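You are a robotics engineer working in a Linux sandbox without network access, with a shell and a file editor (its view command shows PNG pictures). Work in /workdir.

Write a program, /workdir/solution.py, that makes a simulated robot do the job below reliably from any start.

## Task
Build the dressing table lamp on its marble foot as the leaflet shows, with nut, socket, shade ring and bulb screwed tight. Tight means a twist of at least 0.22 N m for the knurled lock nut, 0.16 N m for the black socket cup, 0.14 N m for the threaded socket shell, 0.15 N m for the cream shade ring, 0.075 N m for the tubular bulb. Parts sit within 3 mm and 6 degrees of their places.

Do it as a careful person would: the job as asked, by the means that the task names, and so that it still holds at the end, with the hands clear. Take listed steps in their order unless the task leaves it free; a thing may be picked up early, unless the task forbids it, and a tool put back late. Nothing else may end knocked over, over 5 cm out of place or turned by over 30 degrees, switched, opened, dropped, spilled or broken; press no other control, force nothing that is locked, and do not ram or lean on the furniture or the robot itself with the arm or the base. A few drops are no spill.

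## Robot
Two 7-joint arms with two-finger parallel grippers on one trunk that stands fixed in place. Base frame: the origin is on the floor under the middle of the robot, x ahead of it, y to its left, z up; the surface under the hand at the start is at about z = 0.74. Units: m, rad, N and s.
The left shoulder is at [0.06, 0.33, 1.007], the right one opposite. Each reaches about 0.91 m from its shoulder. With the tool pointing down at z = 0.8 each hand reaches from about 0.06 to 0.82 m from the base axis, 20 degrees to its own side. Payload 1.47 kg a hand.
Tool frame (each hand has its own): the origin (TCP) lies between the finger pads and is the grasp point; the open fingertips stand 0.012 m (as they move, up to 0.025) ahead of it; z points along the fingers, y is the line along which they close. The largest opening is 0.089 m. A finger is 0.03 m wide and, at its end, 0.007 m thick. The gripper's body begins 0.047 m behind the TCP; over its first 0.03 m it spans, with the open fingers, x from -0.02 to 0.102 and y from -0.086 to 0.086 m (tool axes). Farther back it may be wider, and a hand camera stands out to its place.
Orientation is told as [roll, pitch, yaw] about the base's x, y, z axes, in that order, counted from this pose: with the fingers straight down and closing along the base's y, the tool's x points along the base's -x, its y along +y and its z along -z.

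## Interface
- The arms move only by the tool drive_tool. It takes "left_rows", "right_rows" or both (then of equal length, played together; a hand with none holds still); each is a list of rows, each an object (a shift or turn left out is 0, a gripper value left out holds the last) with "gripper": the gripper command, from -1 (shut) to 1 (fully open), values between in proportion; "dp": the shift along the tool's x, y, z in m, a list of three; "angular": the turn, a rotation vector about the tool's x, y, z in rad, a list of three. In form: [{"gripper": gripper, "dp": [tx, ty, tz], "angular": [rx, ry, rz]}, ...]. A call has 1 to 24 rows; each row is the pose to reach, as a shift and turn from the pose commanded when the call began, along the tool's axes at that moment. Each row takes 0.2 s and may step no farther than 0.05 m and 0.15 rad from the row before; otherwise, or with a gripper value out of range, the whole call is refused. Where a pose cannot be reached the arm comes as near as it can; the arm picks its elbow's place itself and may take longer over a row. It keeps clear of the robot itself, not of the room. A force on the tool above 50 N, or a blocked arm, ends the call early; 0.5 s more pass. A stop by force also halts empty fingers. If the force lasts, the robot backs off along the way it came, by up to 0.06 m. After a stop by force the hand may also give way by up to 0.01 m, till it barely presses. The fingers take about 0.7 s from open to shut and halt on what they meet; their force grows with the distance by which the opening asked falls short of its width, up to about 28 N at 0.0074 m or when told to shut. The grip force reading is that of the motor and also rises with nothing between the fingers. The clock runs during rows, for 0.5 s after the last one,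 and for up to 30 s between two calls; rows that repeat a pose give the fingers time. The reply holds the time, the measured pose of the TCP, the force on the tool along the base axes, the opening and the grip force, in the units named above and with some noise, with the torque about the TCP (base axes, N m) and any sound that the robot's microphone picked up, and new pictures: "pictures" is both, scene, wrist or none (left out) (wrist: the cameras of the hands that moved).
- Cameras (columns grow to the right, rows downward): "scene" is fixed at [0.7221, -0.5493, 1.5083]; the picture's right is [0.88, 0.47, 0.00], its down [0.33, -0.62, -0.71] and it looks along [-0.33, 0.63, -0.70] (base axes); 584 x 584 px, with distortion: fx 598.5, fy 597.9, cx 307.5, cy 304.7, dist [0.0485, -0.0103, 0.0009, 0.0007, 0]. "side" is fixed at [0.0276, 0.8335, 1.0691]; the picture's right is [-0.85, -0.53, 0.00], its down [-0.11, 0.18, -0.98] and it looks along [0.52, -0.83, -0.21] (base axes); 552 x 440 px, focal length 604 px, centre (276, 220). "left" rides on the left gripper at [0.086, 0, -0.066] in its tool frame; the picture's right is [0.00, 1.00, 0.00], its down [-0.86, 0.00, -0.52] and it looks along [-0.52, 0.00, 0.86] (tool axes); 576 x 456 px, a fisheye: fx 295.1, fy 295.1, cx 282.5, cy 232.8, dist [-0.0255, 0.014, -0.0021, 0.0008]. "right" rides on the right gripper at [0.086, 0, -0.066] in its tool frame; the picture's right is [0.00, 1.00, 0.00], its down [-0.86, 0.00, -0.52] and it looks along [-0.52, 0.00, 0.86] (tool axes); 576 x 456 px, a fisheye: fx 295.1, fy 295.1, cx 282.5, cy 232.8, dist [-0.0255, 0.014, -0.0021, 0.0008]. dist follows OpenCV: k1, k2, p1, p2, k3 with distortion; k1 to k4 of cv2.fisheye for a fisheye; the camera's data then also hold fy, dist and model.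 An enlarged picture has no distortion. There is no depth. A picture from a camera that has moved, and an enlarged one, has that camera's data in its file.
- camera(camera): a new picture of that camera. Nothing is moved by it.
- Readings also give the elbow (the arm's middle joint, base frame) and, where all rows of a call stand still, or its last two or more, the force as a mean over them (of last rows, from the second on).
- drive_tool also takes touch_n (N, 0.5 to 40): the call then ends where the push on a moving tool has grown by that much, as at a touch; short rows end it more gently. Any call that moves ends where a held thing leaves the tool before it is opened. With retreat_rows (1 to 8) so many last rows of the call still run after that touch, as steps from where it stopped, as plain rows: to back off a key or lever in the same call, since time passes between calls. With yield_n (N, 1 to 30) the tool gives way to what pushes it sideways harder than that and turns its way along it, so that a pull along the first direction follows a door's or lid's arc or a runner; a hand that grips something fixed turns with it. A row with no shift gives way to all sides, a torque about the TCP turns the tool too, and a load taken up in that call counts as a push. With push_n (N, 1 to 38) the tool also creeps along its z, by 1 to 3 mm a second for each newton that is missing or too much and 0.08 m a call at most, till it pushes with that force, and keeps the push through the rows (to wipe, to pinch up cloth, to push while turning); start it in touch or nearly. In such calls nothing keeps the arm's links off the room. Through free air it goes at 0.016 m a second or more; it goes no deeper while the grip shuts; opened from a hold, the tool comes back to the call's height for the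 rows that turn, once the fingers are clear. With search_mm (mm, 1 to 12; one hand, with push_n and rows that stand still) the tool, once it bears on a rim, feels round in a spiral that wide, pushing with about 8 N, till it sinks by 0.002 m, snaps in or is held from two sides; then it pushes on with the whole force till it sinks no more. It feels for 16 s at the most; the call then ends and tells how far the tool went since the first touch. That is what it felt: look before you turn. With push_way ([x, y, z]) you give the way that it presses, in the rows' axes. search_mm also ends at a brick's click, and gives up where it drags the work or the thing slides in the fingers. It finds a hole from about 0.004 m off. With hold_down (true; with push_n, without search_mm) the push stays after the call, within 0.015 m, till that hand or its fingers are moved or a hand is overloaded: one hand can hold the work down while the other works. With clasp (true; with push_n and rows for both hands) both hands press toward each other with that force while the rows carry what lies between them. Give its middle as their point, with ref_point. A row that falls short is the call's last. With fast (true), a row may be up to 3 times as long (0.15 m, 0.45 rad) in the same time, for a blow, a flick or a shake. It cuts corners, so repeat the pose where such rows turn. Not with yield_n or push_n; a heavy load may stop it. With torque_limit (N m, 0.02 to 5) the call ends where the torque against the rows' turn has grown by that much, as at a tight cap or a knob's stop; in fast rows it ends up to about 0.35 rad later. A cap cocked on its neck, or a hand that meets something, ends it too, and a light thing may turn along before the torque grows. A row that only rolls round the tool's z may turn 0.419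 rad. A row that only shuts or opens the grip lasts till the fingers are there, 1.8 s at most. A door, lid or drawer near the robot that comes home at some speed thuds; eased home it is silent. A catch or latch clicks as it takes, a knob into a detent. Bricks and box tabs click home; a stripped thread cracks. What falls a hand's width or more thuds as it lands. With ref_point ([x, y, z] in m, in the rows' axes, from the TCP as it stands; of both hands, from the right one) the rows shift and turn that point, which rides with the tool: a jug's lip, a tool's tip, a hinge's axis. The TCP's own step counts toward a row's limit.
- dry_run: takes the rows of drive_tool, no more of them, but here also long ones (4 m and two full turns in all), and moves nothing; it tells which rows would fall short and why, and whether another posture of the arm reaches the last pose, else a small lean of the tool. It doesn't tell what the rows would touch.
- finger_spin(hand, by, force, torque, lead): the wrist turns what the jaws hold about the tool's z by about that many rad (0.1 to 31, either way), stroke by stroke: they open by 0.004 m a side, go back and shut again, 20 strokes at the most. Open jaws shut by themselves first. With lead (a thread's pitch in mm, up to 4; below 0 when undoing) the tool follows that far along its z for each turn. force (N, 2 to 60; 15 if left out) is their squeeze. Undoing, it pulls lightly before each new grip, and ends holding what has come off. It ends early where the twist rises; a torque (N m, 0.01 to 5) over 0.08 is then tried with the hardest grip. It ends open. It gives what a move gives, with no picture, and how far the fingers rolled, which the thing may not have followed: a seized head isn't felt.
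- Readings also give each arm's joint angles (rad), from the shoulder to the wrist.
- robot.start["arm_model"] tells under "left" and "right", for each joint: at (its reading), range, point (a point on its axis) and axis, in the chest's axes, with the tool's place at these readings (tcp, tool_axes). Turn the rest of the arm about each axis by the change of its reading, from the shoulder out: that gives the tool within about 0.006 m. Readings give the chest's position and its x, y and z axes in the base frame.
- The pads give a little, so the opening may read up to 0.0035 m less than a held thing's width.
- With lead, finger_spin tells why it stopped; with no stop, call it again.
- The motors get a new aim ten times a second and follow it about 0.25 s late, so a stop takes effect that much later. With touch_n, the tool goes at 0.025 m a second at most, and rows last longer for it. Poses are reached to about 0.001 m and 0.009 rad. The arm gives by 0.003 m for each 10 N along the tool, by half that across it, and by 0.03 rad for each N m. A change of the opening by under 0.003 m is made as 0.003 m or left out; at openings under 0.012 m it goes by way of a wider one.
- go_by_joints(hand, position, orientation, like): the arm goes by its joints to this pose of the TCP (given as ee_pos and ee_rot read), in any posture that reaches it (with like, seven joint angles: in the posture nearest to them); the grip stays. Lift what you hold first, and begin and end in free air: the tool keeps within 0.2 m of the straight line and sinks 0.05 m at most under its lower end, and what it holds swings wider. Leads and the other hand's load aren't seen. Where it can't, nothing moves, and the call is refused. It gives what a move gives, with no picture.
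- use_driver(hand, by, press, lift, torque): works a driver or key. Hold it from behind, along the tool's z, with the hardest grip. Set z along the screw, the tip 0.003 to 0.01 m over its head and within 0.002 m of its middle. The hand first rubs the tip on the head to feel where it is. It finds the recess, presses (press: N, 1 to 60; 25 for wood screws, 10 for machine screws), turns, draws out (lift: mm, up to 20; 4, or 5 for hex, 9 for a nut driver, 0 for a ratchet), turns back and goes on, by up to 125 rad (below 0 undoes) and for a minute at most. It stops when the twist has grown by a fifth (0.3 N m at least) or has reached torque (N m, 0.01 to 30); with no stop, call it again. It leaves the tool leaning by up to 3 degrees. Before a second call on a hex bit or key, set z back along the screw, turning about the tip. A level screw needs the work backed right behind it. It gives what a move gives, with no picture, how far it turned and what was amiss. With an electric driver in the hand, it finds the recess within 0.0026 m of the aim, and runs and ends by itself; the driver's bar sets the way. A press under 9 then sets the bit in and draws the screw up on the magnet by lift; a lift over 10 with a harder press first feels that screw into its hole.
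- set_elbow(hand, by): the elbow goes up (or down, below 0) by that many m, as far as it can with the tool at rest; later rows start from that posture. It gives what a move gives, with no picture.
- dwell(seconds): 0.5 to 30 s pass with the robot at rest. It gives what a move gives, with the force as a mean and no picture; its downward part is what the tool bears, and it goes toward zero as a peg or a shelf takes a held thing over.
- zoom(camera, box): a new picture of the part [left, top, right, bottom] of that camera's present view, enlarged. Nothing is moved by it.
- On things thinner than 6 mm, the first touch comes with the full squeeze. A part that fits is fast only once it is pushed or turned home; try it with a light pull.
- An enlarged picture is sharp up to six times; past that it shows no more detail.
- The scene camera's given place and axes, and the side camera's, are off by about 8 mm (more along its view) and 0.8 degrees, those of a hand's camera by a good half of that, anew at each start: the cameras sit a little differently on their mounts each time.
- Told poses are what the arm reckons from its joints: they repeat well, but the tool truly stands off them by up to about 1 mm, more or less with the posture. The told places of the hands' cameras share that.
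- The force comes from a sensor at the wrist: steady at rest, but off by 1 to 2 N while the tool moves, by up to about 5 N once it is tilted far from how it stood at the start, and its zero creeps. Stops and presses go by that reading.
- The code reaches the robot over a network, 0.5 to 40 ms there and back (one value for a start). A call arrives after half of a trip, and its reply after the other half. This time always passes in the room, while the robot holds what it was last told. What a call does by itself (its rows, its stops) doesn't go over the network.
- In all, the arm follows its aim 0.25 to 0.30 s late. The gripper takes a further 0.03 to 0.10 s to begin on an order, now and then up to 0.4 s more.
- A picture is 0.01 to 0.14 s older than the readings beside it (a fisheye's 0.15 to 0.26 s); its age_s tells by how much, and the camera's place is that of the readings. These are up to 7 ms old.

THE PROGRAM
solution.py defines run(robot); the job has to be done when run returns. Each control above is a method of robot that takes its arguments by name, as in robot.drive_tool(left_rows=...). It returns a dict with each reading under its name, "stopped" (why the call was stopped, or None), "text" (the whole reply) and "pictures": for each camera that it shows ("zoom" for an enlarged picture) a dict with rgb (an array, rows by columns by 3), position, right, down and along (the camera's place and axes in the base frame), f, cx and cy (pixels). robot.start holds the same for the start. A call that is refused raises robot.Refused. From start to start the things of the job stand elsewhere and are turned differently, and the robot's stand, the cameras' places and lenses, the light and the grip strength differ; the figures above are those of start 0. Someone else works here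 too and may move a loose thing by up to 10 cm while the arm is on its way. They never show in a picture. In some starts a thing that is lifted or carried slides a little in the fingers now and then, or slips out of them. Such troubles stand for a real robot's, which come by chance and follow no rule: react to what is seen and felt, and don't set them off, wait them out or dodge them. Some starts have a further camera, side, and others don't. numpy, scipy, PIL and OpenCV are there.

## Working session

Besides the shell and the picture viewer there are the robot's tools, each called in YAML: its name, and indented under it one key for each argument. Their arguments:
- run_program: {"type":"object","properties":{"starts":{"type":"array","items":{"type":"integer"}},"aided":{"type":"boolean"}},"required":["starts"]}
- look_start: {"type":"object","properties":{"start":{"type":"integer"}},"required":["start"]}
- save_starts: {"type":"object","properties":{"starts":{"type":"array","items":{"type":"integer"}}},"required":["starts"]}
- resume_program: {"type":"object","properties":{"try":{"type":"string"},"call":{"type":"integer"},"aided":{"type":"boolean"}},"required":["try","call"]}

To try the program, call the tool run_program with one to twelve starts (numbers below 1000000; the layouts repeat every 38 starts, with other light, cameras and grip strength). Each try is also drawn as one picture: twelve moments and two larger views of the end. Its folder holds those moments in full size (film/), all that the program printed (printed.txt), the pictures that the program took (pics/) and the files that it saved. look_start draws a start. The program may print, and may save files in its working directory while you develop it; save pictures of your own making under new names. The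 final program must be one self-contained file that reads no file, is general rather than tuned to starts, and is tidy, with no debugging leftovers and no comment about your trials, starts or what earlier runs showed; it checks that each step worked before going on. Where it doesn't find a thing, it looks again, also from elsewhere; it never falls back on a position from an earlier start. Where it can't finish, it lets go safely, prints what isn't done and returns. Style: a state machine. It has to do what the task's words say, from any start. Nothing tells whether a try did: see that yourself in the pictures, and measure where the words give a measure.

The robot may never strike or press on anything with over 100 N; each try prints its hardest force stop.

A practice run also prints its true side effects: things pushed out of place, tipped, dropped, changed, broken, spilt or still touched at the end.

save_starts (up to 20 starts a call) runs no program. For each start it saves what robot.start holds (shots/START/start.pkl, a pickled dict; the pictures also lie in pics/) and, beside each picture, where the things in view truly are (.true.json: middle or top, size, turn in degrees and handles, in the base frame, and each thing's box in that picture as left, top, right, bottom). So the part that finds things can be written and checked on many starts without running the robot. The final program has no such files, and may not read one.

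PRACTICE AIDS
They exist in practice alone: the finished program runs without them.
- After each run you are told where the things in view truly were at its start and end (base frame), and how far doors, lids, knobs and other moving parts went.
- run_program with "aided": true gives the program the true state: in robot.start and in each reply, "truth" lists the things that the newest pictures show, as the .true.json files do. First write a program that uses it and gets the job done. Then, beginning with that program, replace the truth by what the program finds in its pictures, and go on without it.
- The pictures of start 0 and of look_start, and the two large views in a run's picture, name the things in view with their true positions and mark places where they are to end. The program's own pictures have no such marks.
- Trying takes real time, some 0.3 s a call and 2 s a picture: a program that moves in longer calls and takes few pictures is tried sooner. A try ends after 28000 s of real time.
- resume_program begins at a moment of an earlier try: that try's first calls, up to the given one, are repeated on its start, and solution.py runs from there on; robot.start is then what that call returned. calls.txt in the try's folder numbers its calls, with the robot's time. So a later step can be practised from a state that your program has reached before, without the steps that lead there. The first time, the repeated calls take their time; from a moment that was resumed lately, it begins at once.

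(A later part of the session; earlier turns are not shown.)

```bash
cd /workdir; cat src/h_job.py
```

```text
# ---------------------------------------------------------------- the job

PAD_CREEP = 0.0003


class State(Enum):
    CLEAR_VIEW = auto()
    FIND_FOOT = auto()
    CALIBRATE = auto()
    CHOOSE = auto()
    SURVEY = auto()
    APPROACH = auto()
    PICK = auto()
    SET_DOWN = auto()
    ALIGN = auto()
    PUT_ON = auto()
    SCREW = auto()
    UNSCREW = auto()
    CHECK = auto()
    RECOVER = auto()
    INSPECT = auto()
    PUT_BACK = auto()
    PARK = auto()
    GIVE_UP = auto()
    END = auto()


class Job:
    """The state machine: each state has a method of its name, which returns the next state."""

    STATIONS = [(-0.06, 0.14), (-0.06, -0.14), (0.06, -0.22), (0.06, 0.22), (-0.12, 0.3),
                (-0.12, -0.3), (0.1, -0.03), (-0.14, 0.03)]
    ROUND_THE_FOOT = [(2.3, 0), (1.2, -0.45), (0.75, 0), (-0.75, 0), (-1.2, 0.45), (-2.3, 0)]
    PATIENCE = 12

    def __init__(self, robot):
        readings = dict(robot.start)
        self.arms = [Arm(robot, side, readings) for side in ("right", "left")]
        self.bench = Bench([arm.chain.shoulder for arm in self.arms])
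        self.uncalibrated = list(self.arms)
        self.to_do = list(LEAFLET)
        self.stations, self.shunned = [], []
        self.thing = self.grasp = self.seat = self.axis_seen = self.failed = None
        self.troubles = self.approaches = self.turns = 0

    def run(self):
        state = State.CLEAR_VIEW
        while state is not State.END:
            if self.troubles > 2 * self.PATIENCE:
                state = State.GIVE_UP
            try:
                state = getattr(self, state.name.lower())()
            except (Trouble, ValueError, LookupError, ArithmeticError, cv2.error) as trouble:
                self.note(trouble)
                if state is not State.RECOVER:
                    self.failed = state
                state = State.END if state is State.GIVE_UP else State.RECOVER
        if self.to_do:
            print("Not done:", ", ".join(step.shape.name for step in self.to_do))
        else:
            print("The lamp is built.")

    def note(self, trouble):
        print(f"Trouble: {trouble}.")
        self.troubles += 1

    @property
    def step(self):
        return self.to_do[0]

    @property
    def name(self):
        return self.step.shape.name

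    @property
    def expected(self):
        return [step.shape for step in self.to_do] + STANDS

    @property
    def onto(self):
        """The thing on the lamp that centres the next part."""
        if self.step.onto is ROD_END:
            return Thing(ROD_END, self.bench.on_lamp(MAT_Z + FOOT.height - ROD_END.height / 2))
        return next(thing for thing in self.bench.lamp if thing.shape is self.step.onto)

    @property
    def other_yaw(self):
        """A turn that makes each new try come from another side."""
        return wrap(1.3 * self.troubles)

    def go(self, arm, pose, gap=None):
        """Brings the arm to the pose, with the other one out of the way."""
        relief = self.bench.relief()
        if self.arm is not arm and not self.arm.is_home:
            self.arm.travel(self.arm.home, relief)
        self.arm = arm
        arm.travel(pose, relief, gap)

    def look_at(self, target, distance, yaw, arms, leans=(0, 0.3, -0.3), spread=np.pi):
        """Points an empty hand at the target. Returns whether one of these arms could do so."""
        relief, yaws = self.bench.relief(), [y for y in around(yaw) if abs(y - yaw) <= spread]
        for arm in arms:
            for pose in viewpoints(arm, target, distance, yaws, leans, relief):
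                self.go(arm, pose, FULL_GAP)
                return True
        return False

    def find_on_lamp(self, thing, within=0.02):
        """The thing as the hand's camera shows it, if it is that near to where it should be."""
        seen = measure_lamp(self.arm, thing, self.bench.lamp)
        return seen if seen.match > 0.55 and np.linalg.norm(seen.p - thing.p) < within else None

    def rise(self, over=0.0):
        """Draws the hand straight up, till it and its load are clear of what stands below."""
        arm = self.arm
        points = np.vstack([arm.p + fingertips(arm.gap) @ arm.R.T, arm.p,
                            *([arm.load.carried(arm.pose).points] if arm.load else [])])
        below = self.bench.relief(margin=0.02).close[cell_of(points)].max()
        arm.move(arm.pose.shifted(UP * max(max(below, over) + 0.02 - points[:, 2].min(), 0)), 0.015)

    def release(self):
        arm = self.arm
        arm.load = None
        if self.grasp and arm.gap < self.grasp.opening - 0.003:
            arm.set_gap(self.grasp.opening)

    def plan_search(self, near=None):
        """Lines up the places over which to look, the nearest to that point first."""
        self.stations = [self.bench.on_lamp(MAT_Z) + (x, y, 0) for x, y in self.STATIONS]
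        if near is not None:
            self.stations.append(np.r_[near[:2], MAT_Z])
            self.stations.sort(key=lambda station: np.linalg.norm(station - near))

    def clear_view(self):
        for arm in self.arms if self.troubles % 2 else self.arms[::-1]:
            arm.move(arm.pose.at_height(max(arm.p[2], 1.1)))
            arm.swing(arm.home)
        self.arm = self.arms[self.troubles // 2 % 2]
        return State.FIND_FOOT

    def find_foot(self):
        arm, bench = self.arm, self.bench
        height = max(1.12, bench.lamp_top + 0.13) if bench.lamp else 1.12
        arm.move(arm.pose.at_height(height))
        for x, outwards in ((0.38, 0.04), (0.42, 0.14), (0.34, -0.06)):
            arm.swing(arm.chain.pose_at(np.array([x, outwards * arm.outwards, height]), 0))
            arm.move(arm.pose)
            plan = arm.plan_view(bench.mat)
            for patch in patches(grown(plan.odd & plan.mat, -0.045))[:1]:
                point = np.r_[CELLS[patch].mean(axis=0), MAT_Z]
                sight = plan.view.p - point
                point[:2] += (FOOT_Z - MAT_Z) * sight[:2] / sight[2]
                view = arm.zoom(point + UP * 0.06, 0.14)
                foot = resting(foot_in(view, point), view.p, MAT_Z)
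                if foot.match > 0.4:
                    bench.take_in(plan)
                    bench.place_lamp(foot)
                    return State.CALIBRATE if self.uncalibrated else State.RECOVER
        raise Trouble("the marble foot is not in sight")

    def calibrate(self):
        arm, foot, views = self.uncalibrated[0], self.bench.foot, []
        for yaw, lean in self.ROUND_THE_FOOT:
            yaw = arm.chain.bearing(foot.p) + np.pi + yaw * arm.outwards
            if self.look_at(foot.p, 0.15, yaw, [arm], (lean, lean / 2, 0), spread=0.6):
                views.append(arm.zoom(foot.p, 0.115))
        foot = fit_mount(arm, foot, views) if len(views) > 3 else None
        if foot is None or foot.match < 0.35:
            arm.mount_error[:] = 0
            raise Trouble("the views of the foot do not agree")
        self.bench.place_lamp(foot)
        self.bench.seen_from[:] = np.inf
        self.uncalibrated.remove(arm)
        self.plan_search()
        return State.CALIBRATE if self.uncalibrated else State.CHOOSE

    def choose(self):
        if not self.to_do or self.troubles > self.PATIENCE:
            return State.PARK
        if self.stations and self.bench.missing(self.expected, SURE):
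            return State.SURVEY
        self.stations = []
        things = [thing for thing in self.bench.things if thing.shape is self.step.shape]
        if not things:
            self.note(f"the {self.name} is not in sight")
            return State.INSPECT
        self.thing = max(things, key=lambda thing: thing.match + thing.is_flat)
        return State.APPROACH

    def survey(self):
        bench, target = self.bench, self.stations.pop(0)
        yaw = self.other_yaw if self.troubles > 2 else 0
        if self.look_at(target, 0.37, yaw, nearest_first(self.arms, target)):
            plan = self.arm.plan_view(bench.mat)
            bench.take_in(plan)
            bench.forget_moved(plan)
            bench.identify(plan, self.arm.zoom, self.expected)
        return State.CHOOSE

    def approach(self):
        thing, bench = self.thing, self.bench
        self.approaches += 1
        if self.approaches % 6 == 0:
            raise Trouble(f"the {self.name} is hard to come by")
        bench.trim_mat(thing)
        grasp = self.grasp = plan_grasp(bench, self.arms, self.step, thing, self.shunned)
        if grasp is None:
            if not self.shunned:
                bench.reject(thing)
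                self.plan_search(thing.p)
            self.shunned = []
            raise Trouble(f"there is no way to take the {self.name}")
        self.go(grasp.arm, above(grasp.pose, thing), grasp.opening)
        seen = examine(grasp.arm, thing, bench)
        if seen is None or seen.shape is not thing.shape:
            bench.reject(thing)
            bench.things += [seen] if seen else []
            self.note(f"the {self.name} is not where it was")
            self.plan_search(thing.p)
            return State.CHOOSE
        bench.things = [other for other in bench.apart_from(seen) if other is not thing] + [seen]
        swing = np.cross(thing.axis, seen.axis) * np.sign(thing.axis @ seen.axis)
        if (seen.is_flat != thing.is_flat or abs(seen.tilt - thing.tilt) > 1
                or np.linalg.norm(seen.p - thing.p) > 0.006 or np.linalg.norm(swing) > 0.12):
            return State.CHOOSE
        self.thing = seen
        grasp.pose = carrying(grasp.arm, grasp.load, seen.p,
                              *attitude_of(turn(swing) @ grasp.pose.R))
        return State.PICK

    def pick(self):
        arm, grasp, thing = self.arm, self.grasp, self.thing
        arm.move(above(grasp.pose, thing))
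        arm.move(grasp.pose, 0.004, touch_n=6)
        if arm.p[2] > grasp.pose.p[2] + 0.004:
            raise Trouble(f"the hand met something on its way down to the {self.name}")
        arm.set_gap(0)
        if not -0.005 < arm.gap - grasp.load.shape.width < 0.003:
            raise Trouble(f"the fingers missed the {self.name}")
        held = thing.moved(UP * PAD_CREEP).seen_from(arm.pose)
        arm.load = Thing(grasp.load.shape, held.p * (1, 0, 1),
                         frame_about(grasp.load.R[:, 2], held.R[:, 0]))
        self.bench.things.remove(thing)
        arm.move(above(grasp.pose, thing), 0.015)
        return State.SET_DOWN if grasp.set_down else State.ALIGN

    def set_down(self):
        arm, pose = self.arm, self.grasp.set_down
        planned = arm.load.carried(pose)
        self.go(arm, above(pose, planned))
        arm.load = measure_load(arm)
        if abs(arm.load.carried(pose).axis @ planned.axis) < 0.95:
            self.note(f"the {self.name} has swung round in the fingers")
            return State.PUT_BACK
        if planned.tilt < 0.1 and LEAST_LEAN < uprighting(arm.load)[0] < MOST_LEAN:
            pose = carrying(arm, arm.load, planned.p, pose.yaw, *uprighting(arm.load))
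        pose = landed(pose, arm.load)
        arm.move(pose.at_height(max(arm.p[2], pose.p[2] + 0.02)))
        arm.move(pose.shifted(-UP * 0.014), 0.002, touch_n=4)
        self.bench.things.append(let_go(arm.load.carried(arm.pose)))
        self.release()
        self.rise()
        return State.CHOOSE

    def align(self):
        arm, step, onto = self.arm, self.step, self.onto
        planner = Planner(self.bench, self.arms, step, leeway=TIGHT)
        wanted = arm.pose.yaw + self.other_yaw
        yaws = square_yaws(arm.load, onto, wanted) if step.shape is CORE else around(wanted)
        seats = list(planner.seat_poses(arm, arm.load, yaws))
        if not seats:
            raise Trouble(f"there is no room to put on the {self.name}")
        seat, _ = min(seats, key=lambda seat: abs(seat[0].yaw - wanted) + 10 * seat[1])
        self.go(arm, seat.shifted(UP * planner.rise))
        for _ in range(3):
            arm.load = measure_load(arm)
            if arm.load.match < 0.3 or not suits(step, arm.load, 0.003):
                self.note(f"the {self.name} has slid in the fingers")
                return State.PUT_BACK
            onto = self.find_on_lamp(onto)
            if onto is None:
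                self.note("the lamp is not where it was")
                return State.FIND_FOOT
            yaw = square_yaws(arm.load, onto, seat.yaw)[0] if step.shape is CORE else seat.yaw
            seat = carrying(arm, arm.load, self.centred(onto), yaw, *uprighting(arm.load))
            over, was = seat.shifted(UP * planner.rise), arm.pose
            if (np.linalg.norm(over.p - was.p) < 0.004
                    and np.abs(over.attitude - was.attitude).max() < 0.1):
                break
            arm.move(over)
        self.seat = seat
        return State.PUT_ON

    def centred(self, seen):
        """The next part's place: on the thing seen, as near to the lamp's axis as it may be."""
        off = (self.onto.p - self.bench.foot.p)[:2] * (self.step.play > 0)
        self.axis_seen = seen.p[:2] - off
        inwards = -unit(off) * min(np.linalg.norm(off), self.step.play)
        return np.r_[seen.p[:2] + inwards, self.step.rest]

    def put_on(self):
        arm, step, seat = self.arm, self.step, self.seat
        entry = self.bench.lamp_top + 0.004 + step.shape.height / 2
        arm.move(seat.shifted(UP * (entry - step.rest)), 0.02)
        touches, beyond = 0, 0.002
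        while arm.p[2] > seat.p[2] + 0.0012 and touches < 2 and beyond < 0.007:
            touches += arm.move(seat.shifted(-UP * beyond), 0.0015, touch_n=8)
            beyond += 0.002
        if arm.p[2] > seat.p[2] + 0.0033:
            raise Trouble(f"the {self.name} did not go down")
        self.thing = replace(arm.load, p=arm.load.p * (1, 0, 1)).carried(arm.pose).aligned(UP)
        self.turns = 0
        arm.move(seat.at_height(arm.p[2] - 0.0003))
        self.release()
        return State.SCREW if step.thread else State.CHECK

    def upright_grip(self):
        """The hand upright round the part on the lamp, as low as it is once that is home."""
        step = self.step
        return Pose(np.r_[self.thing.p[:2], MAT_Z + step.seat + step.tips
                          + tip_reach(step.shape.width)], self.arm.pose.yaw)

    def screw(self):
        arm, thread, home = self.arm, self.step.thread, self.upright_grip()
        if abs(arm.pose.lean) + abs(arm.pose.roll) > 0.1:
            arm.move(above(arm.pose, self.thing))
            arm.move(above(home, self.thing))
        stopped = None
        while not stopped and self.turns < thread.turns + 3:
            left = max(thread.turns - self.turns, 1)
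            arm.move(self.upright_grip().shifted(UP * left * thread.lead), 0.02)
            turns, stopped = arm.spin(left + 0.5, thread.lead, torque=thread.torque)
            self.turns += max(turns, 0.05)
        if stopped and not thread.is_tight(stopped):
            raise Trouble(stopped)
        if stopped and self.turns > thread.turns - 0.75:
            return State.CHECK
        self.note(f"the {self.name} has not caught its thread")
        return State.UNSCREW

    def unscrew(self):
        arm, thread = self.arm, self.step.thread
        for _ in range(4):
            arm.spin(-5, thread.lead)
            if arm.gap < self.step.shape.width + 0.003:
                thing = replace(self.thing, p=np.r_[self.thing.p[:2], self.step.rest + 0.002])
                arm.load = thing.seen_from(arm.pose)
                return State.RECOVER
        raise Trouble(f"the {self.name} does not come off")

    def check(self):
        step, bench = self.step, self.bench
        thing = replace(self.thing, p=np.r_[self.thing.p[:2], step.home])
        self.rise(over=thing.points[:, 2].max())
        seen = self.find_on_lamp(thing, within=0.004)
        if seen is None:
            raise Trouble(f"the {self.name} is not to be seen in its place")
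        off = seen.p[:2] - self.axis_seen
        if step.play and np.linalg.norm(off) > 0.0022 and self.troubles < 3:
            self.note(f"the {self.name} is off centre")
            return self.take_again(seen)
        bench.place_lamp(bench.foot.moved(np.r_[self.axis_seen - bench.foot.p[:2], 0] / 2))
        bench.lamp.append(replace(seen, p=np.r_[bench.foot.p[:2] + off, step.home]))
        self.to_do.pop(0)
        self.troubles = self.approaches = self.turns = 0
        self.shunned, bench.rejected = [], []
        return State.CHOOSE

    def take_again(self, thing):
        self.thing = thing
        self.bench.things.append(thing)
        pose = self.upright_grip()
        self.grasp = Grasp(self.arm, pose, thing.seen_from(pose), thing.shape.width + AMPLE.opening)
        return State.PICK

    def recover(self):
        arm, failed = self.arm, self.failed
        self.failed = None
        if self.uncalibrated:
            return State.CLEAR_VIEW if self.troubles <= self.PATIENCE else State.END
        if arm.is_holding:
            self.rise()
            is_stuck = self.troubles % 3 == 0 or self.troubles > self.PATIENCE
            return State.PUT_BACK if is_stuck or self.grasp.set_down else State.ALIGN
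        is_lost = arm.load is not None
        if is_lost:
            self.plan_search(arm.p)
        if failed in (State.APPROACH, State.PICK) and self.grasp:
            self.shunned.append(self.grasp)
        self.release()
        self.rise()
        is_on_lamp = failed in (State.SCREW, State.UNSCREW, State.CHECK, State.INSPECT)
        return State.INSPECT if is_lost or is_on_lamp else State.CHOOSE

    def inspect(self):
        """Looks for a lost part on the lamp and on its foot, before searching the table."""
        bench, step = self.bench, self.step
        if self.troubles > self.PATIENCE:
            return State.PARK
        target = bench.on_lamp(step.height_after(self.turns))
        distance = max(bench.lamp_top - step.rest, step.shape.height / 2) + 0.06
        if not self.look_at(target, distance, self.other_yaw, nearest_first(self.arms, target)):
            raise Trouble("the lamp cannot be looked at")
        seen = self.find_on_lamp(Thing(step.shape, target), within=0.006)
        if seen:
            self.thing, self.axis_seen = seen, bench.foot.p[:2]
            return State.SCREW if step.thread else State.CHECK
        if not self.find_on_lamp(self.onto):
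            self.note("the lamp is not where it was")
            return State.FIND_FOOT
        if not self.stations:
            bench.things = []
            self.plan_search()
        bench.things += search_foot(self.arm, step.shape, bench)
        return State.CHOOSE

    def put_back(self):
        """Finds a place for the held part, else the one it came from, to take it afresh."""
        arm, planner = self.arm, Planner(self.bench, self.arms, self.step)
        poses = (planner.set_down_pose(arm, arm.load, lean) for lean in resting_leans(arm.load))
        self.grasp.set_down = next(filter(None, poses), self.grasp.pose)
        return State.SET_DOWN

    def park(self):
        self.go(self.arm, self.arm.home)
        return State.END

    def give_up(self):
        """Lowers what the hand still holds till it rests on something, and lets go of it."""
        arm = self.arm
        if arm.is_holding:
            arm.move(landed(arm.pose, arm.load).shifted(-UP * 0.014), 0.004, touch_n=4)
            self.bench.things.append(arm.load.carried(arm.pose))
        self.release()
        self.rise()
        return State.END


def run(robot):
    Job(robot).run()
```

```bash
cd /workdir
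cp solution.py data/solution_025.py
```

```text
(no output)
```

run_program:
  starts: [198,199,201,202,203,205,207,209,211,215,219,220]

```text
start 198: the program ran to its end; ended at 1382 s after 605 calls; force stops 0; side effects: none; picture: runs/026_start198/film.png
truly, at the start (base frame, m): brass plinth middle [0.311, 0.245, 0.755], turned 107.0 degrees; teal ceramic ball middle [0.539, 0.216, 0.767], turned -134.0 degrees; brass spacer middle [0.287, 0.106, 0.751], turned 59.0 degrees; walnut drum middle [0.4, 0.167, 0.758], turned -93.0 degrees; brass spacer middle [0.451, 0.231, 0.754], turned 86.0 degrees; pink ceramic bead middle [0.606, 0.114, 0.756], turned 20.0 degrees; porcelain core middle [0.542, -0.047, 0.769], turned -88.0 degrees; brass gallery dish middle [0.539, -0.155, 0.754], turned 180.0 degrees; amber glass chimney middle [0.457, -0.11, 0.791], turned -179.0 degrees; brass crown middle [0.579, 0.019, 0.763], turned 2.0 degrees; knurled lock nut middle [0.324, 0.044, 0.754], turned -19.0 degrees; black socket cup middle [0.605, -0.055, 0.752], turned -12.0 degrees; threaded socket shell middle [0.633, -0.187, 0.758], turned -67.0 degrees; cream shade ring middle [0.471, -0.225, 0.758], turned 150.0 degrees; tubular bulb middle [0.33, -0.147, 0.783], turned -116.0 degrees; marble lamp foot middle [0.443, 0.015, 0.825], turned -90.0 degrees
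truly, at the end (base frame, m): brass plinth middle [0.444, 0.015, 0.781], turned 98.0 degrees; teal ceramic ball middle [0.444, 0.015, 0.805], turned -134.0 degrees; brass spacer middle [0.444, 0.016, 0.856], turned 123.0 degrees; walnut drum middle [0.444, 0.015, 0.842], turned -94.0 degrees; brass spacer middle [0.443, 0.015, 0.828], turned 85.0 degrees; pink ceramic bead middle [0.444, 0.016, 0.872], turned 131.0 degrees; porcelain core middle [0.443, 0.015, 0.925], turned -108.0 degrees; brass gallery dish middle [0.444, 0.015, 0.928], turned 172.0 degrees; amber glass chimney middle [0.445, 0.015, 0.968], turned -179.0 degrees; brass crown middle [0.445, 0.015, 1.018], turned 2.0 degrees; knurled lock nut middle [0.443, 0.015, 0.888], turned 35.0 degrees; black socket cup middle [0.443, 0.015, 0.906], turned -13.0 degrees; threaded socket shell middle [0.443, 0.015, 0.931], turned -70.0 degrees; cream shade ring middle [0.443, 0.015, 0.935], turned 139.0 degrees; tubular bulb middle [0.443, 0.015, 0.964], turned -120.0 degrees; yellow t-shirt middle [0.6, -0.528, 0.775], its own corners (two of the hem, then the upper outer ends) [[0.574, -0.486, 0.741], [0.611, -0.525, 0.741], [0.573, -0.641, 0.741], [0.564, -0.558, 0.741]], the middle of its top edge [0.579, -0.56, 0.798], 16% lying open
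Trouble: the brass spacer has slipped out of the fingers.
Trouble: the lock nut is not where it was.
The lamp is built.

start 199: the program ran to its end; ended at 1110 s after 439 calls; force stops 0; side effects: none; picture: runs/026_start199/film.png
truly, at the start (base frame, m): brass plinth middle [0.393, 0.255, 0.755], turned -90.0 degrees; teal ceramic ball middle [0.608, 0.138, 0.767], turned -13.0 degrees; brass spacer middle [0.361, 0.167, 0.754], turned -169.0 degrees; walnut drum middle [0.584, 0.236, 0.758], turned -60.0 degrees; brass spacer middle [0.358, 0.113, 0.754], turned 22.0 degrees; pink ceramic bead middle [0.455, 0.205, 0.76], turned 12.0 degrees; porcelain core middle [0.419, -0.114, 0.769], turned -81.0 degrees; brass gallery dish middle [0.397, -0.196, 0.754], turned 83.0 degrees; amber glass chimney middle [0.354, -0.055, 0.791], turned 159.0 degrees; brass crown middle [0.63, 0.034, 0.763], turned -157.0 degrees; knurled lock nut middle [0.518, 0.125, 0.754], turned -119.0 degrees; black socket cup middle [0.327, 0.304, 0.752], turned 27.0 degrees; threaded socket shell middle [0.612, -0.264, 0.767], turned 55.0 degrees; cream shade ring middle [0.673, -0.146, 0.749], turned 175.0 degrees; tubular bulb middle [0.555, -0.259, 0.783], turned -80.0 degrees; marble lamp foot middle [0.493, 0.015, 0.825], turned -90.0 degrees
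truly, at the end (base frame, m): brass plinth middle [0.494, 0.016, 0.781], turned -105.0 degrees; teal ceramic ball middle [0.494, 0.015, 0.805], turned -13.0 degrees; brass spacer middle [0.494, 0.015, 0.828], turned -168.0 degrees; walnut drum middle [0.494, 0.015, 0.842], turned -60.0 degrees; brass spacer middle [0.494, 0.014, 0.856], turned 21.0 degrees; pink ceramic bead middle [0.494, 0.015, 0.872], turned 12.0 degrees; porcelain core middle [0.493, 0.015, 0.925], turned -68.0 degrees; brass gallery dish middle [0.494, 0.015, 0.928], turned 87.0 degrees; amber glass chimney middle [0.494, 0.015, 0.968], turned 159.0 degrees; brass crown middle [0.494, 0.015, 1.018], turned -157.0 degrees; knurled lock nut middle [0.493, 0.015, 0.888], turned -135.0 degrees; black socket cup middle [0.493, 0.015, 0.906], turned 27.0 degrees; threaded socket shell middle [0.493, 0.015, 0.931], turned 54.0 degrees; cream shade ring middle [0.493, 0.015, 0.935], turned 167.0 degrees; tubular bulb middle [0.493, 0.015, 0.964], turned -85.0 degrees
Trouble: the brass plinth is not where it was.
The lamp is built.

start 201: the program ran to its end; ended at 1154 s after 451 calls; force stops 0; side effects: none; picture: runs/026_start201/film.png
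truly, at the start (base frame, m): brass plinth middle [0.328, 0.174, 0.755], turned 75.0 degrees; teal ceramic ball middle [0.556, 0.18, 0.763], turned -38.0 degrees; brass spacer middle [0.523, 0.015, 0.754], turned -149.0 degrees; walnut drum middle [0.437, 0.178, 0.758], turned 89.0 degrees; brass spacer middle [0.404, 0.121, 0.754], turned -113.0 degrees; pink ceramic bead middle [0.398, 0.056, 0.76], turned 147.0 degrees; porcelain core middle [0.516, -0.167, 0.769], turned 30.0 degrees; brass gallery dish middle [0.348, -0.311, 0.754], turned 34.0 degrees; amber glass chimney middle [0.483, -0.225, 0.791], turned -90.0 degrees; brass crown middle [0.55, -0.06, 0.761], turned 4.0 degrees; knurled lock nut middle [0.261, -0.074, 0.754], turned 31.0 degrees; black socket cup middle [0.225, -0.251, 0.752], turned -141.0 degrees; threaded socket shell middle [0.427, -0.28, 0.767], turned 83.0 degrees; cream shade ring middle [0.594, -0.292, 0.749], turned -157.0 degrees; tubular bulb middle [0.509, -0.392, 0.783], turned -161.0 degrees; marble lamp foot middle [0.393, -0.085, 0.825], turned -90.0 degrees
truly, at the end (base frame, m): brass plinth middle [0.392, -0.085, 0.781], turned 75.0 degrees; teal ceramic ball middle [0.393, -0.084, 0.805], turned -91.0 degrees; brass spacer middle [0.393, -0.085, 0.828], turned -150.0 degrees; walnut drum middle [0.393, -0.084, 0.842], turned 88.0 degrees; brass spacer middle [0.393, -0.085, 0.856], turned -114.0 degrees; pink ceramic bead middle [0.393, -0.085, 0.872], turned 146.0 degrees; porcelain core middle [0.393, -0.084, 0.925], turned 33.0 degrees; brass gallery dish middle [0.393, -0.084, 0.928], turned 27.0 degrees; amber glass chimney middle [0.393, -0.084, 0.968], turned -90.0 degrees; brass crown middle [0.393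, -0.084, 1.018], turned 68.0 degrees; knurled lock nut middle [0.393, -0.084, 0.888], turned 17.0 degrees; black socket cup middle [0.393, -0.084, 0.906], turned -142.0 degrees; threaded socket shell middle [0.393, -0.084, 0.931], turned 80.0 degrees; cream shade ring middle [0.393, -0.084, 0.935], turned -179.0 degrees; tubular bulb middle [0.393, -0.084, 0.964], turned -166.0 degrees; yellow t-shirt middle [0.55, -0.628, 0.775], its own corners (two of the hem, then the upper outer ends) [[0.524, -0.586, 0.741], [0.561, -0.625, 0.741], [0.523, -0.741, 0.741], [0.514, -0.658, 0.741]], the middle of its top edge [0.529, -0.66, 0.798], 16% lying open
The lamp is built.

start 202: the program ran to its end; ended at 1228 s after 475 calls; force stops 0; side effects: none; picture: runs/026_start202/film.png
truly, at the start (base frame, m): brass plinth middle [0.293, 0.205, 0.755], turned -90.0 degrees; teal ceramic ball middle [0.436, 0.132, 0.767], turned 11.0 degrees; brass spacer middle [0.237, 0.148, 0.751], turned -72.0 degrees; walnut drum middle [0.42, 0.208, 0.758], turned -137.0 degrees; brass spacer middle [0.509, 0.001, 0.754], turned 29.0 degrees; pink ceramic bead middle [0.308, 0.086, 0.76], turned 126.0 degrees; porcelain core middle [0.38, -0.15, 0.769], turned 138.0 degrees; brass gallery dish middle [0.554, -0.251, 0.751], turned -17.0 degrees; amber glass chimney middle [0.535, -0.063, 0.791], turned 134.0 degrees; brass crown middle [0.55, 0.157, 0.761], turned -30.0 degrees; knurled lock nut middle [0.369, 0.108, 0.754], turned -94.0 degrees; black socket cup middle [0.224, -0.029, 0.752], turned 80.0 degrees; threaded socket shell middle [0.41, -0.294, 0.767], turned 18.0 degrees; cream shade ring middle [0.272, -0.353, 0.756], turned -7.0 degrees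; tubular bulb middle [0.472, -0.247, 0.783], turned 105.0 degrees; marble lamp foot middle [0.393, -0.035, 0.825], turned -90.0 degrees
truly, at the end (base frame, m): brass plinth middle [0.394, -0.035, 0.781], turned -90.0 degrees; teal ceramic ball middle [0.393, -0.035, 0.805], turned 12.0 degrees; brass spacer middle [0.393, -0.035, 0.856], turned 23.0 degrees; walnut drum middle [0.393, -0.035, 0.842], turned -137.0 degrees; brass spacer middle [0.394, -0.035, 0.828], turned 28.0 degrees; pink ceramic bead middle [0.393, -0.035, 0.872], turned 126.0 degrees; porcelain core middle [0.393, -0.035, 0.925], turned 165.0 degrees; brass gallery dish middle [0.393, -0.036, 0.928], turned 8.0 degrees; amber glass chimney middle [0.393, -0.034, 0.968], turned 135.0 degrees; brass crown middle [0.393, -0.035, 1.018], turned -9.0 degrees; knurled lock nut middle [0.393, -0.035, 0.888], turned -112.0 degrees; black socket cup middle [0.393, -0.035, 0.906], turned 80.0 degrees; threaded socket shell middle [0.393, -0.035, 0.931], turned 25.0 degrees; cream shade ring middle [0.393, -0.035, 0.935], turned -93.0 degrees; tubular bulb middle [0.393, -0.035, 0.964], turned 101.0 degrees; yellow t-shirt middle [0.55, -0.578, 0.775], its own corners (two of the hem, then the upper outer ends) [[0.523, -0.536, 0.741], [0.56, -0.576, 0.741], [0.523, -0.691, 0.741], [0.514, -0.608, 0.741]], the middle of its top edge [0.529, -0.61, 0.798], 16% lying open
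Trouble: the gallery dish is not where it was.
The lamp is built.

start 203: the program ran to its end; ended at 1101 s after 416 calls; force stops 0; side effects: none; picture: runs/026_start203/film.png
truly, at the start (base frame, m): brass plinth middle [0.443, 0.205, 0.755], turned -90.0 degrees; teal ceramic ball middle [0.621, 0.192, 0.767], turned 18.0 degrees; brass spacer middle [0.397, 0.228, 0.754], turned 91.0 degrees; walnut drum middle [0.705, 0.178, 0.755], turned 158.0 degrees; brass spacer middle [0.539, 0.201, 0.754], turned 50.0 degrees; pink ceramic bead middle [0.505, 0.145, 0.76], turned -58.0 degrees; porcelain core middle [0.548, -0.151, 0.769], turned 163.0 degrees; brass gallery dish middle [0.525, -0.279, 0.754], turned 84.0 degrees; amber glass chimney middle [0.68, -0.098, 0.791], turned 45.0 degrees; brass crown middle [0.661, 0.085, 0.763], turned 176.0 degrees; knurled lock nut middle [0.552, 0.087, 0.754], turned -36.0 degrees; black socket cup middle [0.428, -0.115, 0.761], turned 22.0 degrees; threaded socket shell middle [0.418, -0.206, 0.767], turned 57.0 degrees; cream shade ring middle [0.422, -0.382, 0.749], turned 140.0 degrees; tubular bulb middle [0.613, -0.224, 0.783], turned -4.0 degrees; marble lamp foot middle [0.543, -0.035, 0.825], turned -90.0 degrees
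truly, at the end (base frame, m): brass plinth middle [0.543, -0.036, 0.781], turned -90.0 degrees; teal ceramic ball middle [0.544, -0.035, 0.805], turned 17.0 degrees; brass spacer middle [0.544, -0.035, 0.856], turned 91.0 degrees; walnut drum middle [0.544, -0.035, 0.842], turned -145.0 degrees; brass spacer middle [0.544, -0.035, 0.828], turned 49.0 degrees; pink ceramic bead middle [0.544, -0.035, 0.872], turned -58.0 degrees; porcelain core middle [0.543, -0.035, 0.925], turned 114.0 degrees; brass gallery dish middle [0.543, -0.035, 0.928], turned 78.0 degrees; amber glass chimney middle [0.543, -0.035, 0.968], turned 45.0 degrees; brass crown middle [0.543, -0.035, 1.018], turned 176.0 degrees; knurled lock nut middle [0.543, -0.035, 0.888], turned -58.0 degrees; black socket cup middle [0.543, -0.035, 0.906], turned 29.0 degrees; threaded socket shell middle [0.543, -0.035, 0.931], turned 59.0 degrees; cream shade ring middle [0.543, -0.035, 0.935], turned 130.0 degrees; tubular bulb middle [0.543, -0.035, 0.964], turned -12.0 degrees
Trouble: the walnut drum is not where it was.
The lamp is built.

start 205: the program ran to its end; ended at 1187 s after 482 calls; force stops 0; side effects: none; picture: runs/026_start205/film.png
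truly, at the start (base frame, m): brass plinth middle [0.383, 0.258, 0.755], turned 24.0 degrees; teal ceramic ball middle [0.601, 0.132, 0.767], turned 85.0 degrees; brass spacer middle [0.371, 0.18, 0.754], turned -124.0 degrees; walnut drum middle [0.622, 0.262, 0.758], turned 135.0 degrees; brass spacer middle [0.515, 0.167, 0.754], turned -60.0 degrees; pink ceramic bead middle [0.656, 0.194, 0.756], turned 98.0 degrees; porcelain core middle [0.328, -0.084, 0.76], turned -8.0 degrees; brass gallery dish middle [0.402, -0.361, 0.745], turned -145.0 degrees; amber glass chimney middle [0.617, 0.002, 0.791], turned 66.0 degrees; brass crown middle [0.442, 0.168, 0.763], turned -26.0 degrees; knurled lock nut middle [0.354, 0.093, 0.754], turned -90.0 degrees; black socket cup middle [0.439, -0.104, 0.761], turned 176.0 degrees; threaded socket shell middle [0.636, -0.182, 0.767], turned -169.0 degrees; cream shade ring middle [0.653, -0.255, 0.756], turned 132.0 degrees; tubular bulb middle [0.448, -0.179, 0.783], turned 172.0 degrees; marble lamp foot middle [0.493, 0.015, 0.825], turned -90.0 degrees
truly, at the end (base frame, m): brass plinth middle [0.494, 0.015, 0.781], turned 23.0 degrees; teal ceramic ball middle [0.493, 0.014, 0.805], turned 83.0 degrees; brass spacer middle [0.494, 0.015, 0.856], turned -125.0 degrees; walnut drum middle [0.493, 0.015, 0.842], turned 134.0 degrees; brass spacer middle [0.493, 0.015, 0.828], turned -61.0 degrees; pink ceramic bead middle [0.493, 0.015, 0.872], turned -105.0 degrees; porcelain core middle [0.493, 0.015, 0.925], turned -9.0 degrees; brass gallery dish middle [0.493, 0.015, 0.928], turned -145.0 degrees; amber glass chimney middle [0.493, 0.014, 0.968], turned 67.0 degrees; brass crown middle [0.493, 0.014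, 1.018], turned -26.0 degrees; knurled lock nut middle [0.493, 0.015, 0.888], turned -100.0 degrees; black socket cup middle [0.493, 0.015, 0.906], turned 176.0 degrees; threaded socket shell middle [0.493, 0.015, 0.931], turned -176.0 degrees; cream shade ring middle [0.493, 0.015, 0.935], turned -169.0 degrees; tubular bulb middle [0.493, 0.015, 0.964], turned 173.0 degrees
The lamp is built.

start 207: the program ran to its end; ended at 1222 s after 487 calls; force stops 0; side effects: none; picture: runs/026_start207/film.png
truly, at the start (base frame, m): brass plinth middle [0.278, 0.134, 0.755], turned 139.0 degrees; teal ceramic ball middle [0.456, 0.03, 0.767], turned -2.0 degrees; brass spacer middle [0.239, 0.048, 0.752], turned 42.0 degrees; walnut drum middle [0.531, 0.139, 0.758], turned 100.0 degrees; brass spacer middle [0.383, 0.118, 0.754], turned -104.0 degrees; pink ceramic bead middle [0.311, 0.048, 0.76], turned -129.0 degrees; porcelain core middle [0.562, -0.119, 0.76], turned 9.0 degrees; brass gallery dish middle [0.299, -0.418, 0.75], turned 68.0 degrees; amber glass chimney middle [0.511, -0.222, 0.791], turned -28.0 degrees; brass crown middle [0.554, 0.053, 0.76], turned 133.0 degrees; knurled lock nut middle [0.245, -0.012, 0.754], turned 155.0 degrees; black socket cup middle [0.278, -0.219, 0.761], turned -142.0 degrees; threaded socket shell middle [0.528, -0.339, 0.767], turned -79.0 degrees; cream shade ring middle [0.4, -0.342, 0.758], turned 158.0 degrees; tubular bulb middle [0.536, -0.413, 0.774], turned 1.0 degrees; marble lamp foot middle [0.393, -0.085, 0.825], turned -90.0 degrees
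truly, at the end (base frame, m): brass plinth middle [0.393, -0.086, 0.781], turned 137.0 degrees; teal ceramic ball middle [0.393, -0.086, 0.805], turned -3.0 degrees; brass spacer middle [0.394, -0.086, 0.856], turned 28.0 degrees; walnut drum middle [0.393, -0.086, 0.842], turned 99.0 degrees; brass spacer middle [0.393, -0.086, 0.828], turned -106.0 degrees; pink ceramic bead middle [0.394, -0.085, 0.872], turned -130.0 degrees; porcelain core middle [0.393, -0.085, 0.925], turned 35.0 degrees; brass gallery dish middle [0.394, -0.085, 0.928], turned -159.0 degrees; amber glass chimney middle [0.393, -0.086, 0.968], turned -28.0 degrees; brass crown middle [0.393, -0.086, 1.018], turned 116.0 degrees; knurled lock nut middle [0.393, -0.085, 0.888], turned 140.0 degrees; black socket cup middle [0.393, -0.085, 0.906], turned -140.0 degrees; threaded socket shell middle [0.393, -0.085, 0.931], turned -78.0 degrees; cream shade ring middle [0.393, -0.085, 0.935], turned 152.0 degrees; tubular bulb middle [0.393, -0.085, 0.964], turned -6.0 degrees; yellow t-shirt middle [0.55, -0.628, 0.775], its own corners (two of the hem, then the upper outer ends) [[0.524, -0.586, 0.741], [0.561, -0.625, 0.741], [0.523, -0.741, 0.741], [0.514, -0.658, 0.741]], the middle of its top edge [0.529, -0.66, 0.798], 16% lying open
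The lamp is built.

start 209: the program ran to its end; ended at 1193 s after 481 calls; force stops 0; side effects: none; picture: runs/026_start209/film.png
truly, at the start (base frame, m): brass plinth middle [0.45, 0.209, 0.755], turned 114.0 degrees; teal ceramic ball middle [0.624, 0.007, 0.767], turned 131.0 degrees; brass spacer middle [0.355, 0.152, 0.754], turned -171.0 degrees; walnut drum middle [0.336, 0.212, 0.756], turned -88.0 degrees; brass spacer middle [0.64, 0.171, 0.754], turned -92.0 degrees; pink ceramic bead middle [0.536, 0.209, 0.76], turned -152.0 degrees; porcelain core middle [0.538, -0.134, 0.769], turned 37.0 degrees; brass gallery dish middle [0.391, -0.309, 0.754], turned -115.0 degrees; amber glass chimney middle [0.613, -0.106, 0.791], turned -35.0 degrees; brass crown middle [0.652, 0.11, 0.76], turned 125.0 degrees; knurled lock nut middle [0.378, 0.015, 0.754], turned -90.0 degrees; black socket cup middle [0.364, -0.101, 0.761], turned 118.0 degrees; threaded socket shell middle [0.694, -0.206, 0.758], turned -157.0 degrees; cream shade ring middle [0.506, -0.239, 0.758], turned 166.0 degrees; tubular bulb middle [0.623, -0.388, 0.774], turned -74.0 degrees; marble lamp foot middle [0.493, -0.035, 0.825], turned -90.0 degrees
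truly, at the end (base frame, m): brass plinth middle [0.493, -0.036, 0.781], turned 144.0 degrees; teal ceramic ball middle [0.493, -0.036, 0.805], turned 131.0 degrees; brass spacer middle [0.493, -0.035, 0.856], turned -172.0 degrees; walnut drum middle [0.492, -0.035, 0.842], turned -29.0 degrees; brass spacer middle [0.493, -0.035, 0.828], turned -91.0 degrees; pink ceramic bead middle [0.493, -0.035, 0.872], turned -152.0 degrees; porcelain core middle [0.493, -0.035, 0.925], turned 23.0 degrees; brass gallery dish middle [0.493, -0.035, 0.928], turned -118.0 degrees; amber glass chimney middle [0.493, -0.035, 0.968], turned -35.0 degrees; brass crown middle [0.493, -0.035, 1.018], turned -157.0 degrees; knurled lock nut middle [0.493, -0.035, 0.888], turned -105.0 degrees; black socket cup middle [0.493, -0.035, 0.906], turned 118.0 degrees; threaded socket shell middle [0.493, -0.035, 0.931], turned -160.0 degrees; cream shade ring middle [0.493, -0.035, 0.935], turned 153.0 degrees; tubular bulb middle [0.493, -0.035, 0.964], turned -78.0 degrees
The lamp is built.

start 211: the program ran to its end; ended at 1177 s after 463 calls; force stops 0; side effects: none; picture: runs/026_start211/film.png
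truly, at the start (base frame, m): brass plinth middle [0.289, 0.028, 0.755], turned -158.0 degrees; teal ceramic ball middle [0.458, 0.032, 0.767], turned -107.0 degrees; brass spacer middle [0.35, 0.119, 0.754], turned -61.0 degrees; walnut drum middle [0.497, 0.115, 0.758], turned -118.0 degrees; brass spacer middle [0.391, 0.073, 0.754], turned -66.0 degrees; pink ceramic bead middle [0.357, -0.006, 0.76], turned -109.0 degrees; porcelain core middle [0.531, -0.191, 0.769], turned -17.0 degrees; brass gallery dish middle [0.387, -0.376, 0.754], turned -135.0 degrees; amber glass chimney middle [0.537, -0.27, 0.791], turned -25.0 degrees; brass crown middle [0.554, -0.064, 0.76], turned -34.0 degrees; knurled lock nut middle [0.27, -0.129, 0.754], turned 119.0 degrees; black socket cup middle [0.444, -0.262, 0.761], turned -116.0 degrees; threaded socket shell middle [0.325, -0.465, 0.758], turned 138.0 degrees; cream shade ring middle [0.506, -0.435, 0.758], turned 145.0 degrees; tubular bulb middle [0.539, -0.368, 0.783], turned -176.0 degrees; marble lamp foot middle [0.393, -0.135, 0.825], turned -90.0 degrees
truly, at the end (base frame, m): brass plinth middle [0.392, -0.135, 0.781], turned -128.0 degrees; teal ceramic ball middle [0.392, -0.135, 0.805], turned -107.0 degrees; brass spacer middle [0.393, -0.135, 0.856], turned -61.0 degrees; walnut drum middle [0.393, -0.135, 0.842], turned -119.0 degrees; brass spacer middle [0.393, -0.135, 0.828], turned -66.0 degrees; pink ceramic bead middle [0.393, -0.135, 0.872], turned -109.0 degrees; porcelain core middle [0.393, -0.135, 0.925], turned -31.0 degrees; brass gallery dish middle [0.393, -0.136, 0.928], turned -141.0 degrees; amber glass chimney middle [0.393, -0.136, 0.968], turned -14.0 degrees; brass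 crown middle [0.393, -0.135, 1.018], turned -148.0 degrees; knurled lock nut middle [0.393, -0.135, 0.888], turned 104.0 degrees; black socket cup middle [0.393, -0.135, 0.906], turned -116.0 degrees; threaded socket shell middle [0.393, -0.135, 0.931], turned 140.0 degrees; cream shade ring middle [0.393, -0.135, 0.935], turned 137.0 degrees; tubular bulb middle [0.393, -0.135, 0.964], turned 179.0 degrees; yellow t-shirt middle [0.55, -0.678, 0.775], its own corners (two of the hem, then the upper outer ends) [[0.523, -0.636, 0.741], [0.56, -0.676, 0.741], [0.523, -0.791, 0.741], [0.514, -0.708, 0.741]], the middle of its top edge [0.529, -0.71, 0.798], 16% lying open
Trouble: stopped in row 5 (right hand): the held thing left the tool; the commanded pose is now the measured one.
Trouble: the glass chimney has slipped out of the fingers.
The lamp is built.

start 215: the program ran to its end; ended at 1209 s after 491 calls; force stops 0; side effects: none; picture: runs/026_start215/film.png
truly, at the start (base frame, m): brass plinth middle [0.395, 0.32, 0.755], turned 114.0 degrees; teal ceramic ball middle [0.703, 0.227, 0.764], turned 129.0 degrees; brass spacer middle [0.47, 0.238, 0.754], turned 99.0 degrees; walnut drum middle [0.587, 0.196, 0.758], turned 122.0 degrees; brass spacer middle [0.397, 0.21, 0.754], turned 19.0 degrees; pink ceramic bead middle [0.517, 0.187, 0.76], turned -70.0 degrees; porcelain core middle [0.405, 0.01, 0.769], turned -115.0 degrees; brass gallery dish middle [0.511, -0.158, 0.754], turned 14.0 degrees; amber glass chimney middle [0.398, -0.158, 0.791], turned 54.0 degrees; brass crown middle [0.666, 0.097, 0.763], turned 24.0 degrees; knurled lock nut middle [0.398, 0.105, 0.754], turned 1.0 degrees; black socket cup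 middle [0.656, -0.074, 0.761], turned -18.0 degrees; threaded socket shell middle [0.687, -0.224, 0.767], turned -128.0 degrees; cream shade ring middle [0.675, -0.158, 0.758], turned 133.0 degrees; tubular bulb middle [0.592, -0.26, 0.774], turned 137.0 degrees; marble lamp foot middle [0.543, 0.065, 0.825], turned -90.0 degrees
truly, at the end (base frame, m): brass plinth middle [0.544, 0.066, 0.781], turned 143.0 degrees; teal ceramic ball middle [0.543, 0.066, 0.805], turned 88.0 degrees; brass spacer middle [0.543, 0.065, 0.828], turned 161.0 degrees; walnut drum middle [0.543, 0.065, 0.842], turned 122.0 degrees; brass spacer middle [0.543, 0.066, 0.856], turned 17.0 degrees; pink ceramic bead middle [0.543, 0.065, 0.872], turned -70.0 degrees; porcelain core middle [0.543, 0.065, 0.925], turned -149.0 degrees; brass gallery dish middle [0.544, 0.066, 0.928], turned 10.0 degrees; amber glass chimney middle [0.543, 0.065, 0.968], turned 53.0 degrees; brass crown middle [0.544, 0.065, 1.018], turned 38.0 degrees; knurled lock nut middle [0.543, 0.065, 0.888], turned -19.0 degrees; black socket cup middle [0.543, 0.065, 0.906], turned 126.0 degrees; threaded socket shell middle [0.543, 0.065, 0.931], turned -128.0 degrees; cream shade ring middle [0.543, 0.065, 0.935], turned 124.0 degrees; tubular bulb middle [0.543, 0.065, 0.964], turned 132.0 degrees
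Trouble: the brass spacer has slipped out of the fingers.
Trouble: the socket cup has slid in the fingers.
The lamp is built.

start 219: the program ran to its end; ended at 1131 s after 429 calls; force stops 0; side effects: none; picture: runs/026_start219/film.png
truly, at the start (base frame, m): brass plinth middle [0.323, 0.276, 0.755], turned -19.0 degrees; teal ceramic ball middle [0.401, 0.328, 0.767], turned -100.0 degrees; brass spacer middle [0.314, 0.188, 0.754], turned -31.0 degrees; walnut drum middle [0.527, 0.259, 0.758], turned -6.0 degrees; brass spacer middle [0.533, 0.319, 0.754], turned -49.0 degrees; pink ceramic bead middle [0.513, 0.175, 0.76], turned -89.0 degrees; porcelain core middle [0.558, -0.075, 0.76], turned 29.0 degrees; brass gallery dish middle [0.31, -0.17, 0.754], turned -168.0 degrees; amber glass chimney middle [0.415, -0.061, 0.791], turned -1.0 degrees; brass crown middle [0.247, 0.1, 0.763], turned 140.0 degrees; knurled lock nut middle [0.451, 0.169, 0.754], turned 40.0 degrees; black socket cup middle [0.523, 0.0, 0.761], turned 32.0 degrees; threaded socket shell middle [0.383, -0.165, 0.767], turned -161.0 degrees; cream shade ring middle [0.265, -0.283, 0.749], turned 4.0 degrees; tubular bulb middle [0.26, -0.113, 0.783], turned -177.0 degrees; marble lamp foot middle [0.393, 0.065, 0.825], turned -90.0 degrees
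truly, at the end (base frame, m): brass plinth middle [0.393, 0.065, 0.781], turned -19.0 degrees; teal ceramic ball middle [0.393, 0.065, 0.805], turned -102.0 degrees; brass spacer middle [0.394, 0.065, 0.856], turned -33.0 degrees; walnut drum middle [0.394, 0.065, 0.842], turned -8.0 degrees; brass spacer middle [0.394, 0.065, 0.828], turned -50.0 degrees; pink ceramic bead middle [0.394, 0.066, 0.872], turned -90.0 degrees; porcelain core middle [0.394, 0.065, 0.925], turned 27.0 degrees; brass gallery dish middle [0.394, 0.066, 0.928], turned 179.0 degrees; amber glass chimney middle [0.393, 0.066, 0.968], turned -1.0 degrees; brass crown middle [0.393, 0.066, 1.018], turned 140.0 degrees; knurled lock nut middle [0.394, 0.065, 0.888], turned 21.0 degrees; black socket cup middle [0.394, 0.065, 0.906], turned 32.0 degrees; threaded socket shell middle [0.394, 0.065, 0.931], turned -169.0 degrees; cream shade ring middle [0.394, 0.065, 0.935], turned -13.0 degrees; tubular bulb middle [0.394, 0.065, 0.964], turned 171.0 degrees; yellow t-shirt middle [0.55, -0.478, 0.775], its own corners (two of the hem, then the upper outer ends) [[0.523, -0.436, 0.741], [0.56, -0.476, 0.741], [0.523, -0.591, 0.741], [0.514, -0.508, 0.741]], the middle of its top edge [0.529, -0.51, 0.798], 16% lying open
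The lamp is built.

start 220: the program ran to its end; ended at 1196 s after 465 calls; force stops 0; side effects: none; picture: runs/026_start220/film.png
truly, at the start (base frame, m): brass plinth middle [0.42, 0.14, 0.755], turned -70.0 degrees; teal ceramic ball middle [0.63, 0.134, 0.767], turned 21.0 degrees; brass spacer middle [0.373, -0.066, 0.754], turned -149.0 degrees; walnut drum middle [0.648, 0.014, 0.757], turned -93.0 degrees; brass spacer middle [0.549, 0.169, 0.754], turned -58.0 degrees; pink ceramic bead middle [0.35, 0.163, 0.76], turned -104.0 degrees; porcelain core middle [0.616, -0.23, 0.769], turned 169.0 degrees; brass gallery dish middle [0.383, -0.405, 0.752], turned 172.0 degrees; amber glass chimney middle [0.64, -0.161, 0.791], turned -168.0 degrees; brass crown middle [0.608, -0.055, 0.763], turned -90.0 degrees; knurled lock nut middle [0.561, 0.081, 0.754], turned 119.0 degrees; black socket cup middle [0.396, -0.222, 0.761], turned 172.0 degrees; threaded socket shell middle [0.505, -0.263, 0.767], turned 73.0 degrees; cream shade ring middle [0.671, -0.263, 0.749], turned -28.0 degrees; tubular bulb middle [0.66, -0.362, 0.774], turned -79.0 degrees; marble lamp foot middle [0.493, -0.085, 0.825], turned -90.0 degrees
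truly, at the end (base frame, m): brass plinth middle [0.493, -0.085, 0.781], turned -26.0 degrees; teal ceramic ball middle [0.493, -0.085, 0.805], turned 21.0 degrees; brass spacer middle [0.494, -0.085, 0.856], turned -149.0 degrees; walnut drum middle [0.494, -0.085, 0.842], turned -58.0 degrees; brass spacer middle [0.493, -0.085, 0.828], turned -59.0 degrees; pink ceramic bead middle [0.494, -0.085, 0.872], turned -104.0 degrees; porcelain core middle [0.493, -0.085, 0.925], turned 167.0 degrees; brass gallery dish middle [0.494, -0.085, 0.928], turned -76.0 degrees; amber glass chimney middle [0.494, -0.085, 0.968], turned -168.0 degrees; brass crown middle [0.494, -0.085, 1.018], turned -75.0 degrees; knurled lock nut middle [0.493, -0.085, 0.888], turned 106.0 degrees; black socket cup middle [0.493, -0.085, 0.906], turned 172.0 degrees; threaded socket shell middle [0.493, -0.085, 0.931], turned 71.0 degrees; cream shade ring middle [0.493, -0.085, 0.935], turned -44.0 degrees; tubular bulb middle [0.493, -0.085, 0.964], turned -84.0 degrees
The lamp is built.
```

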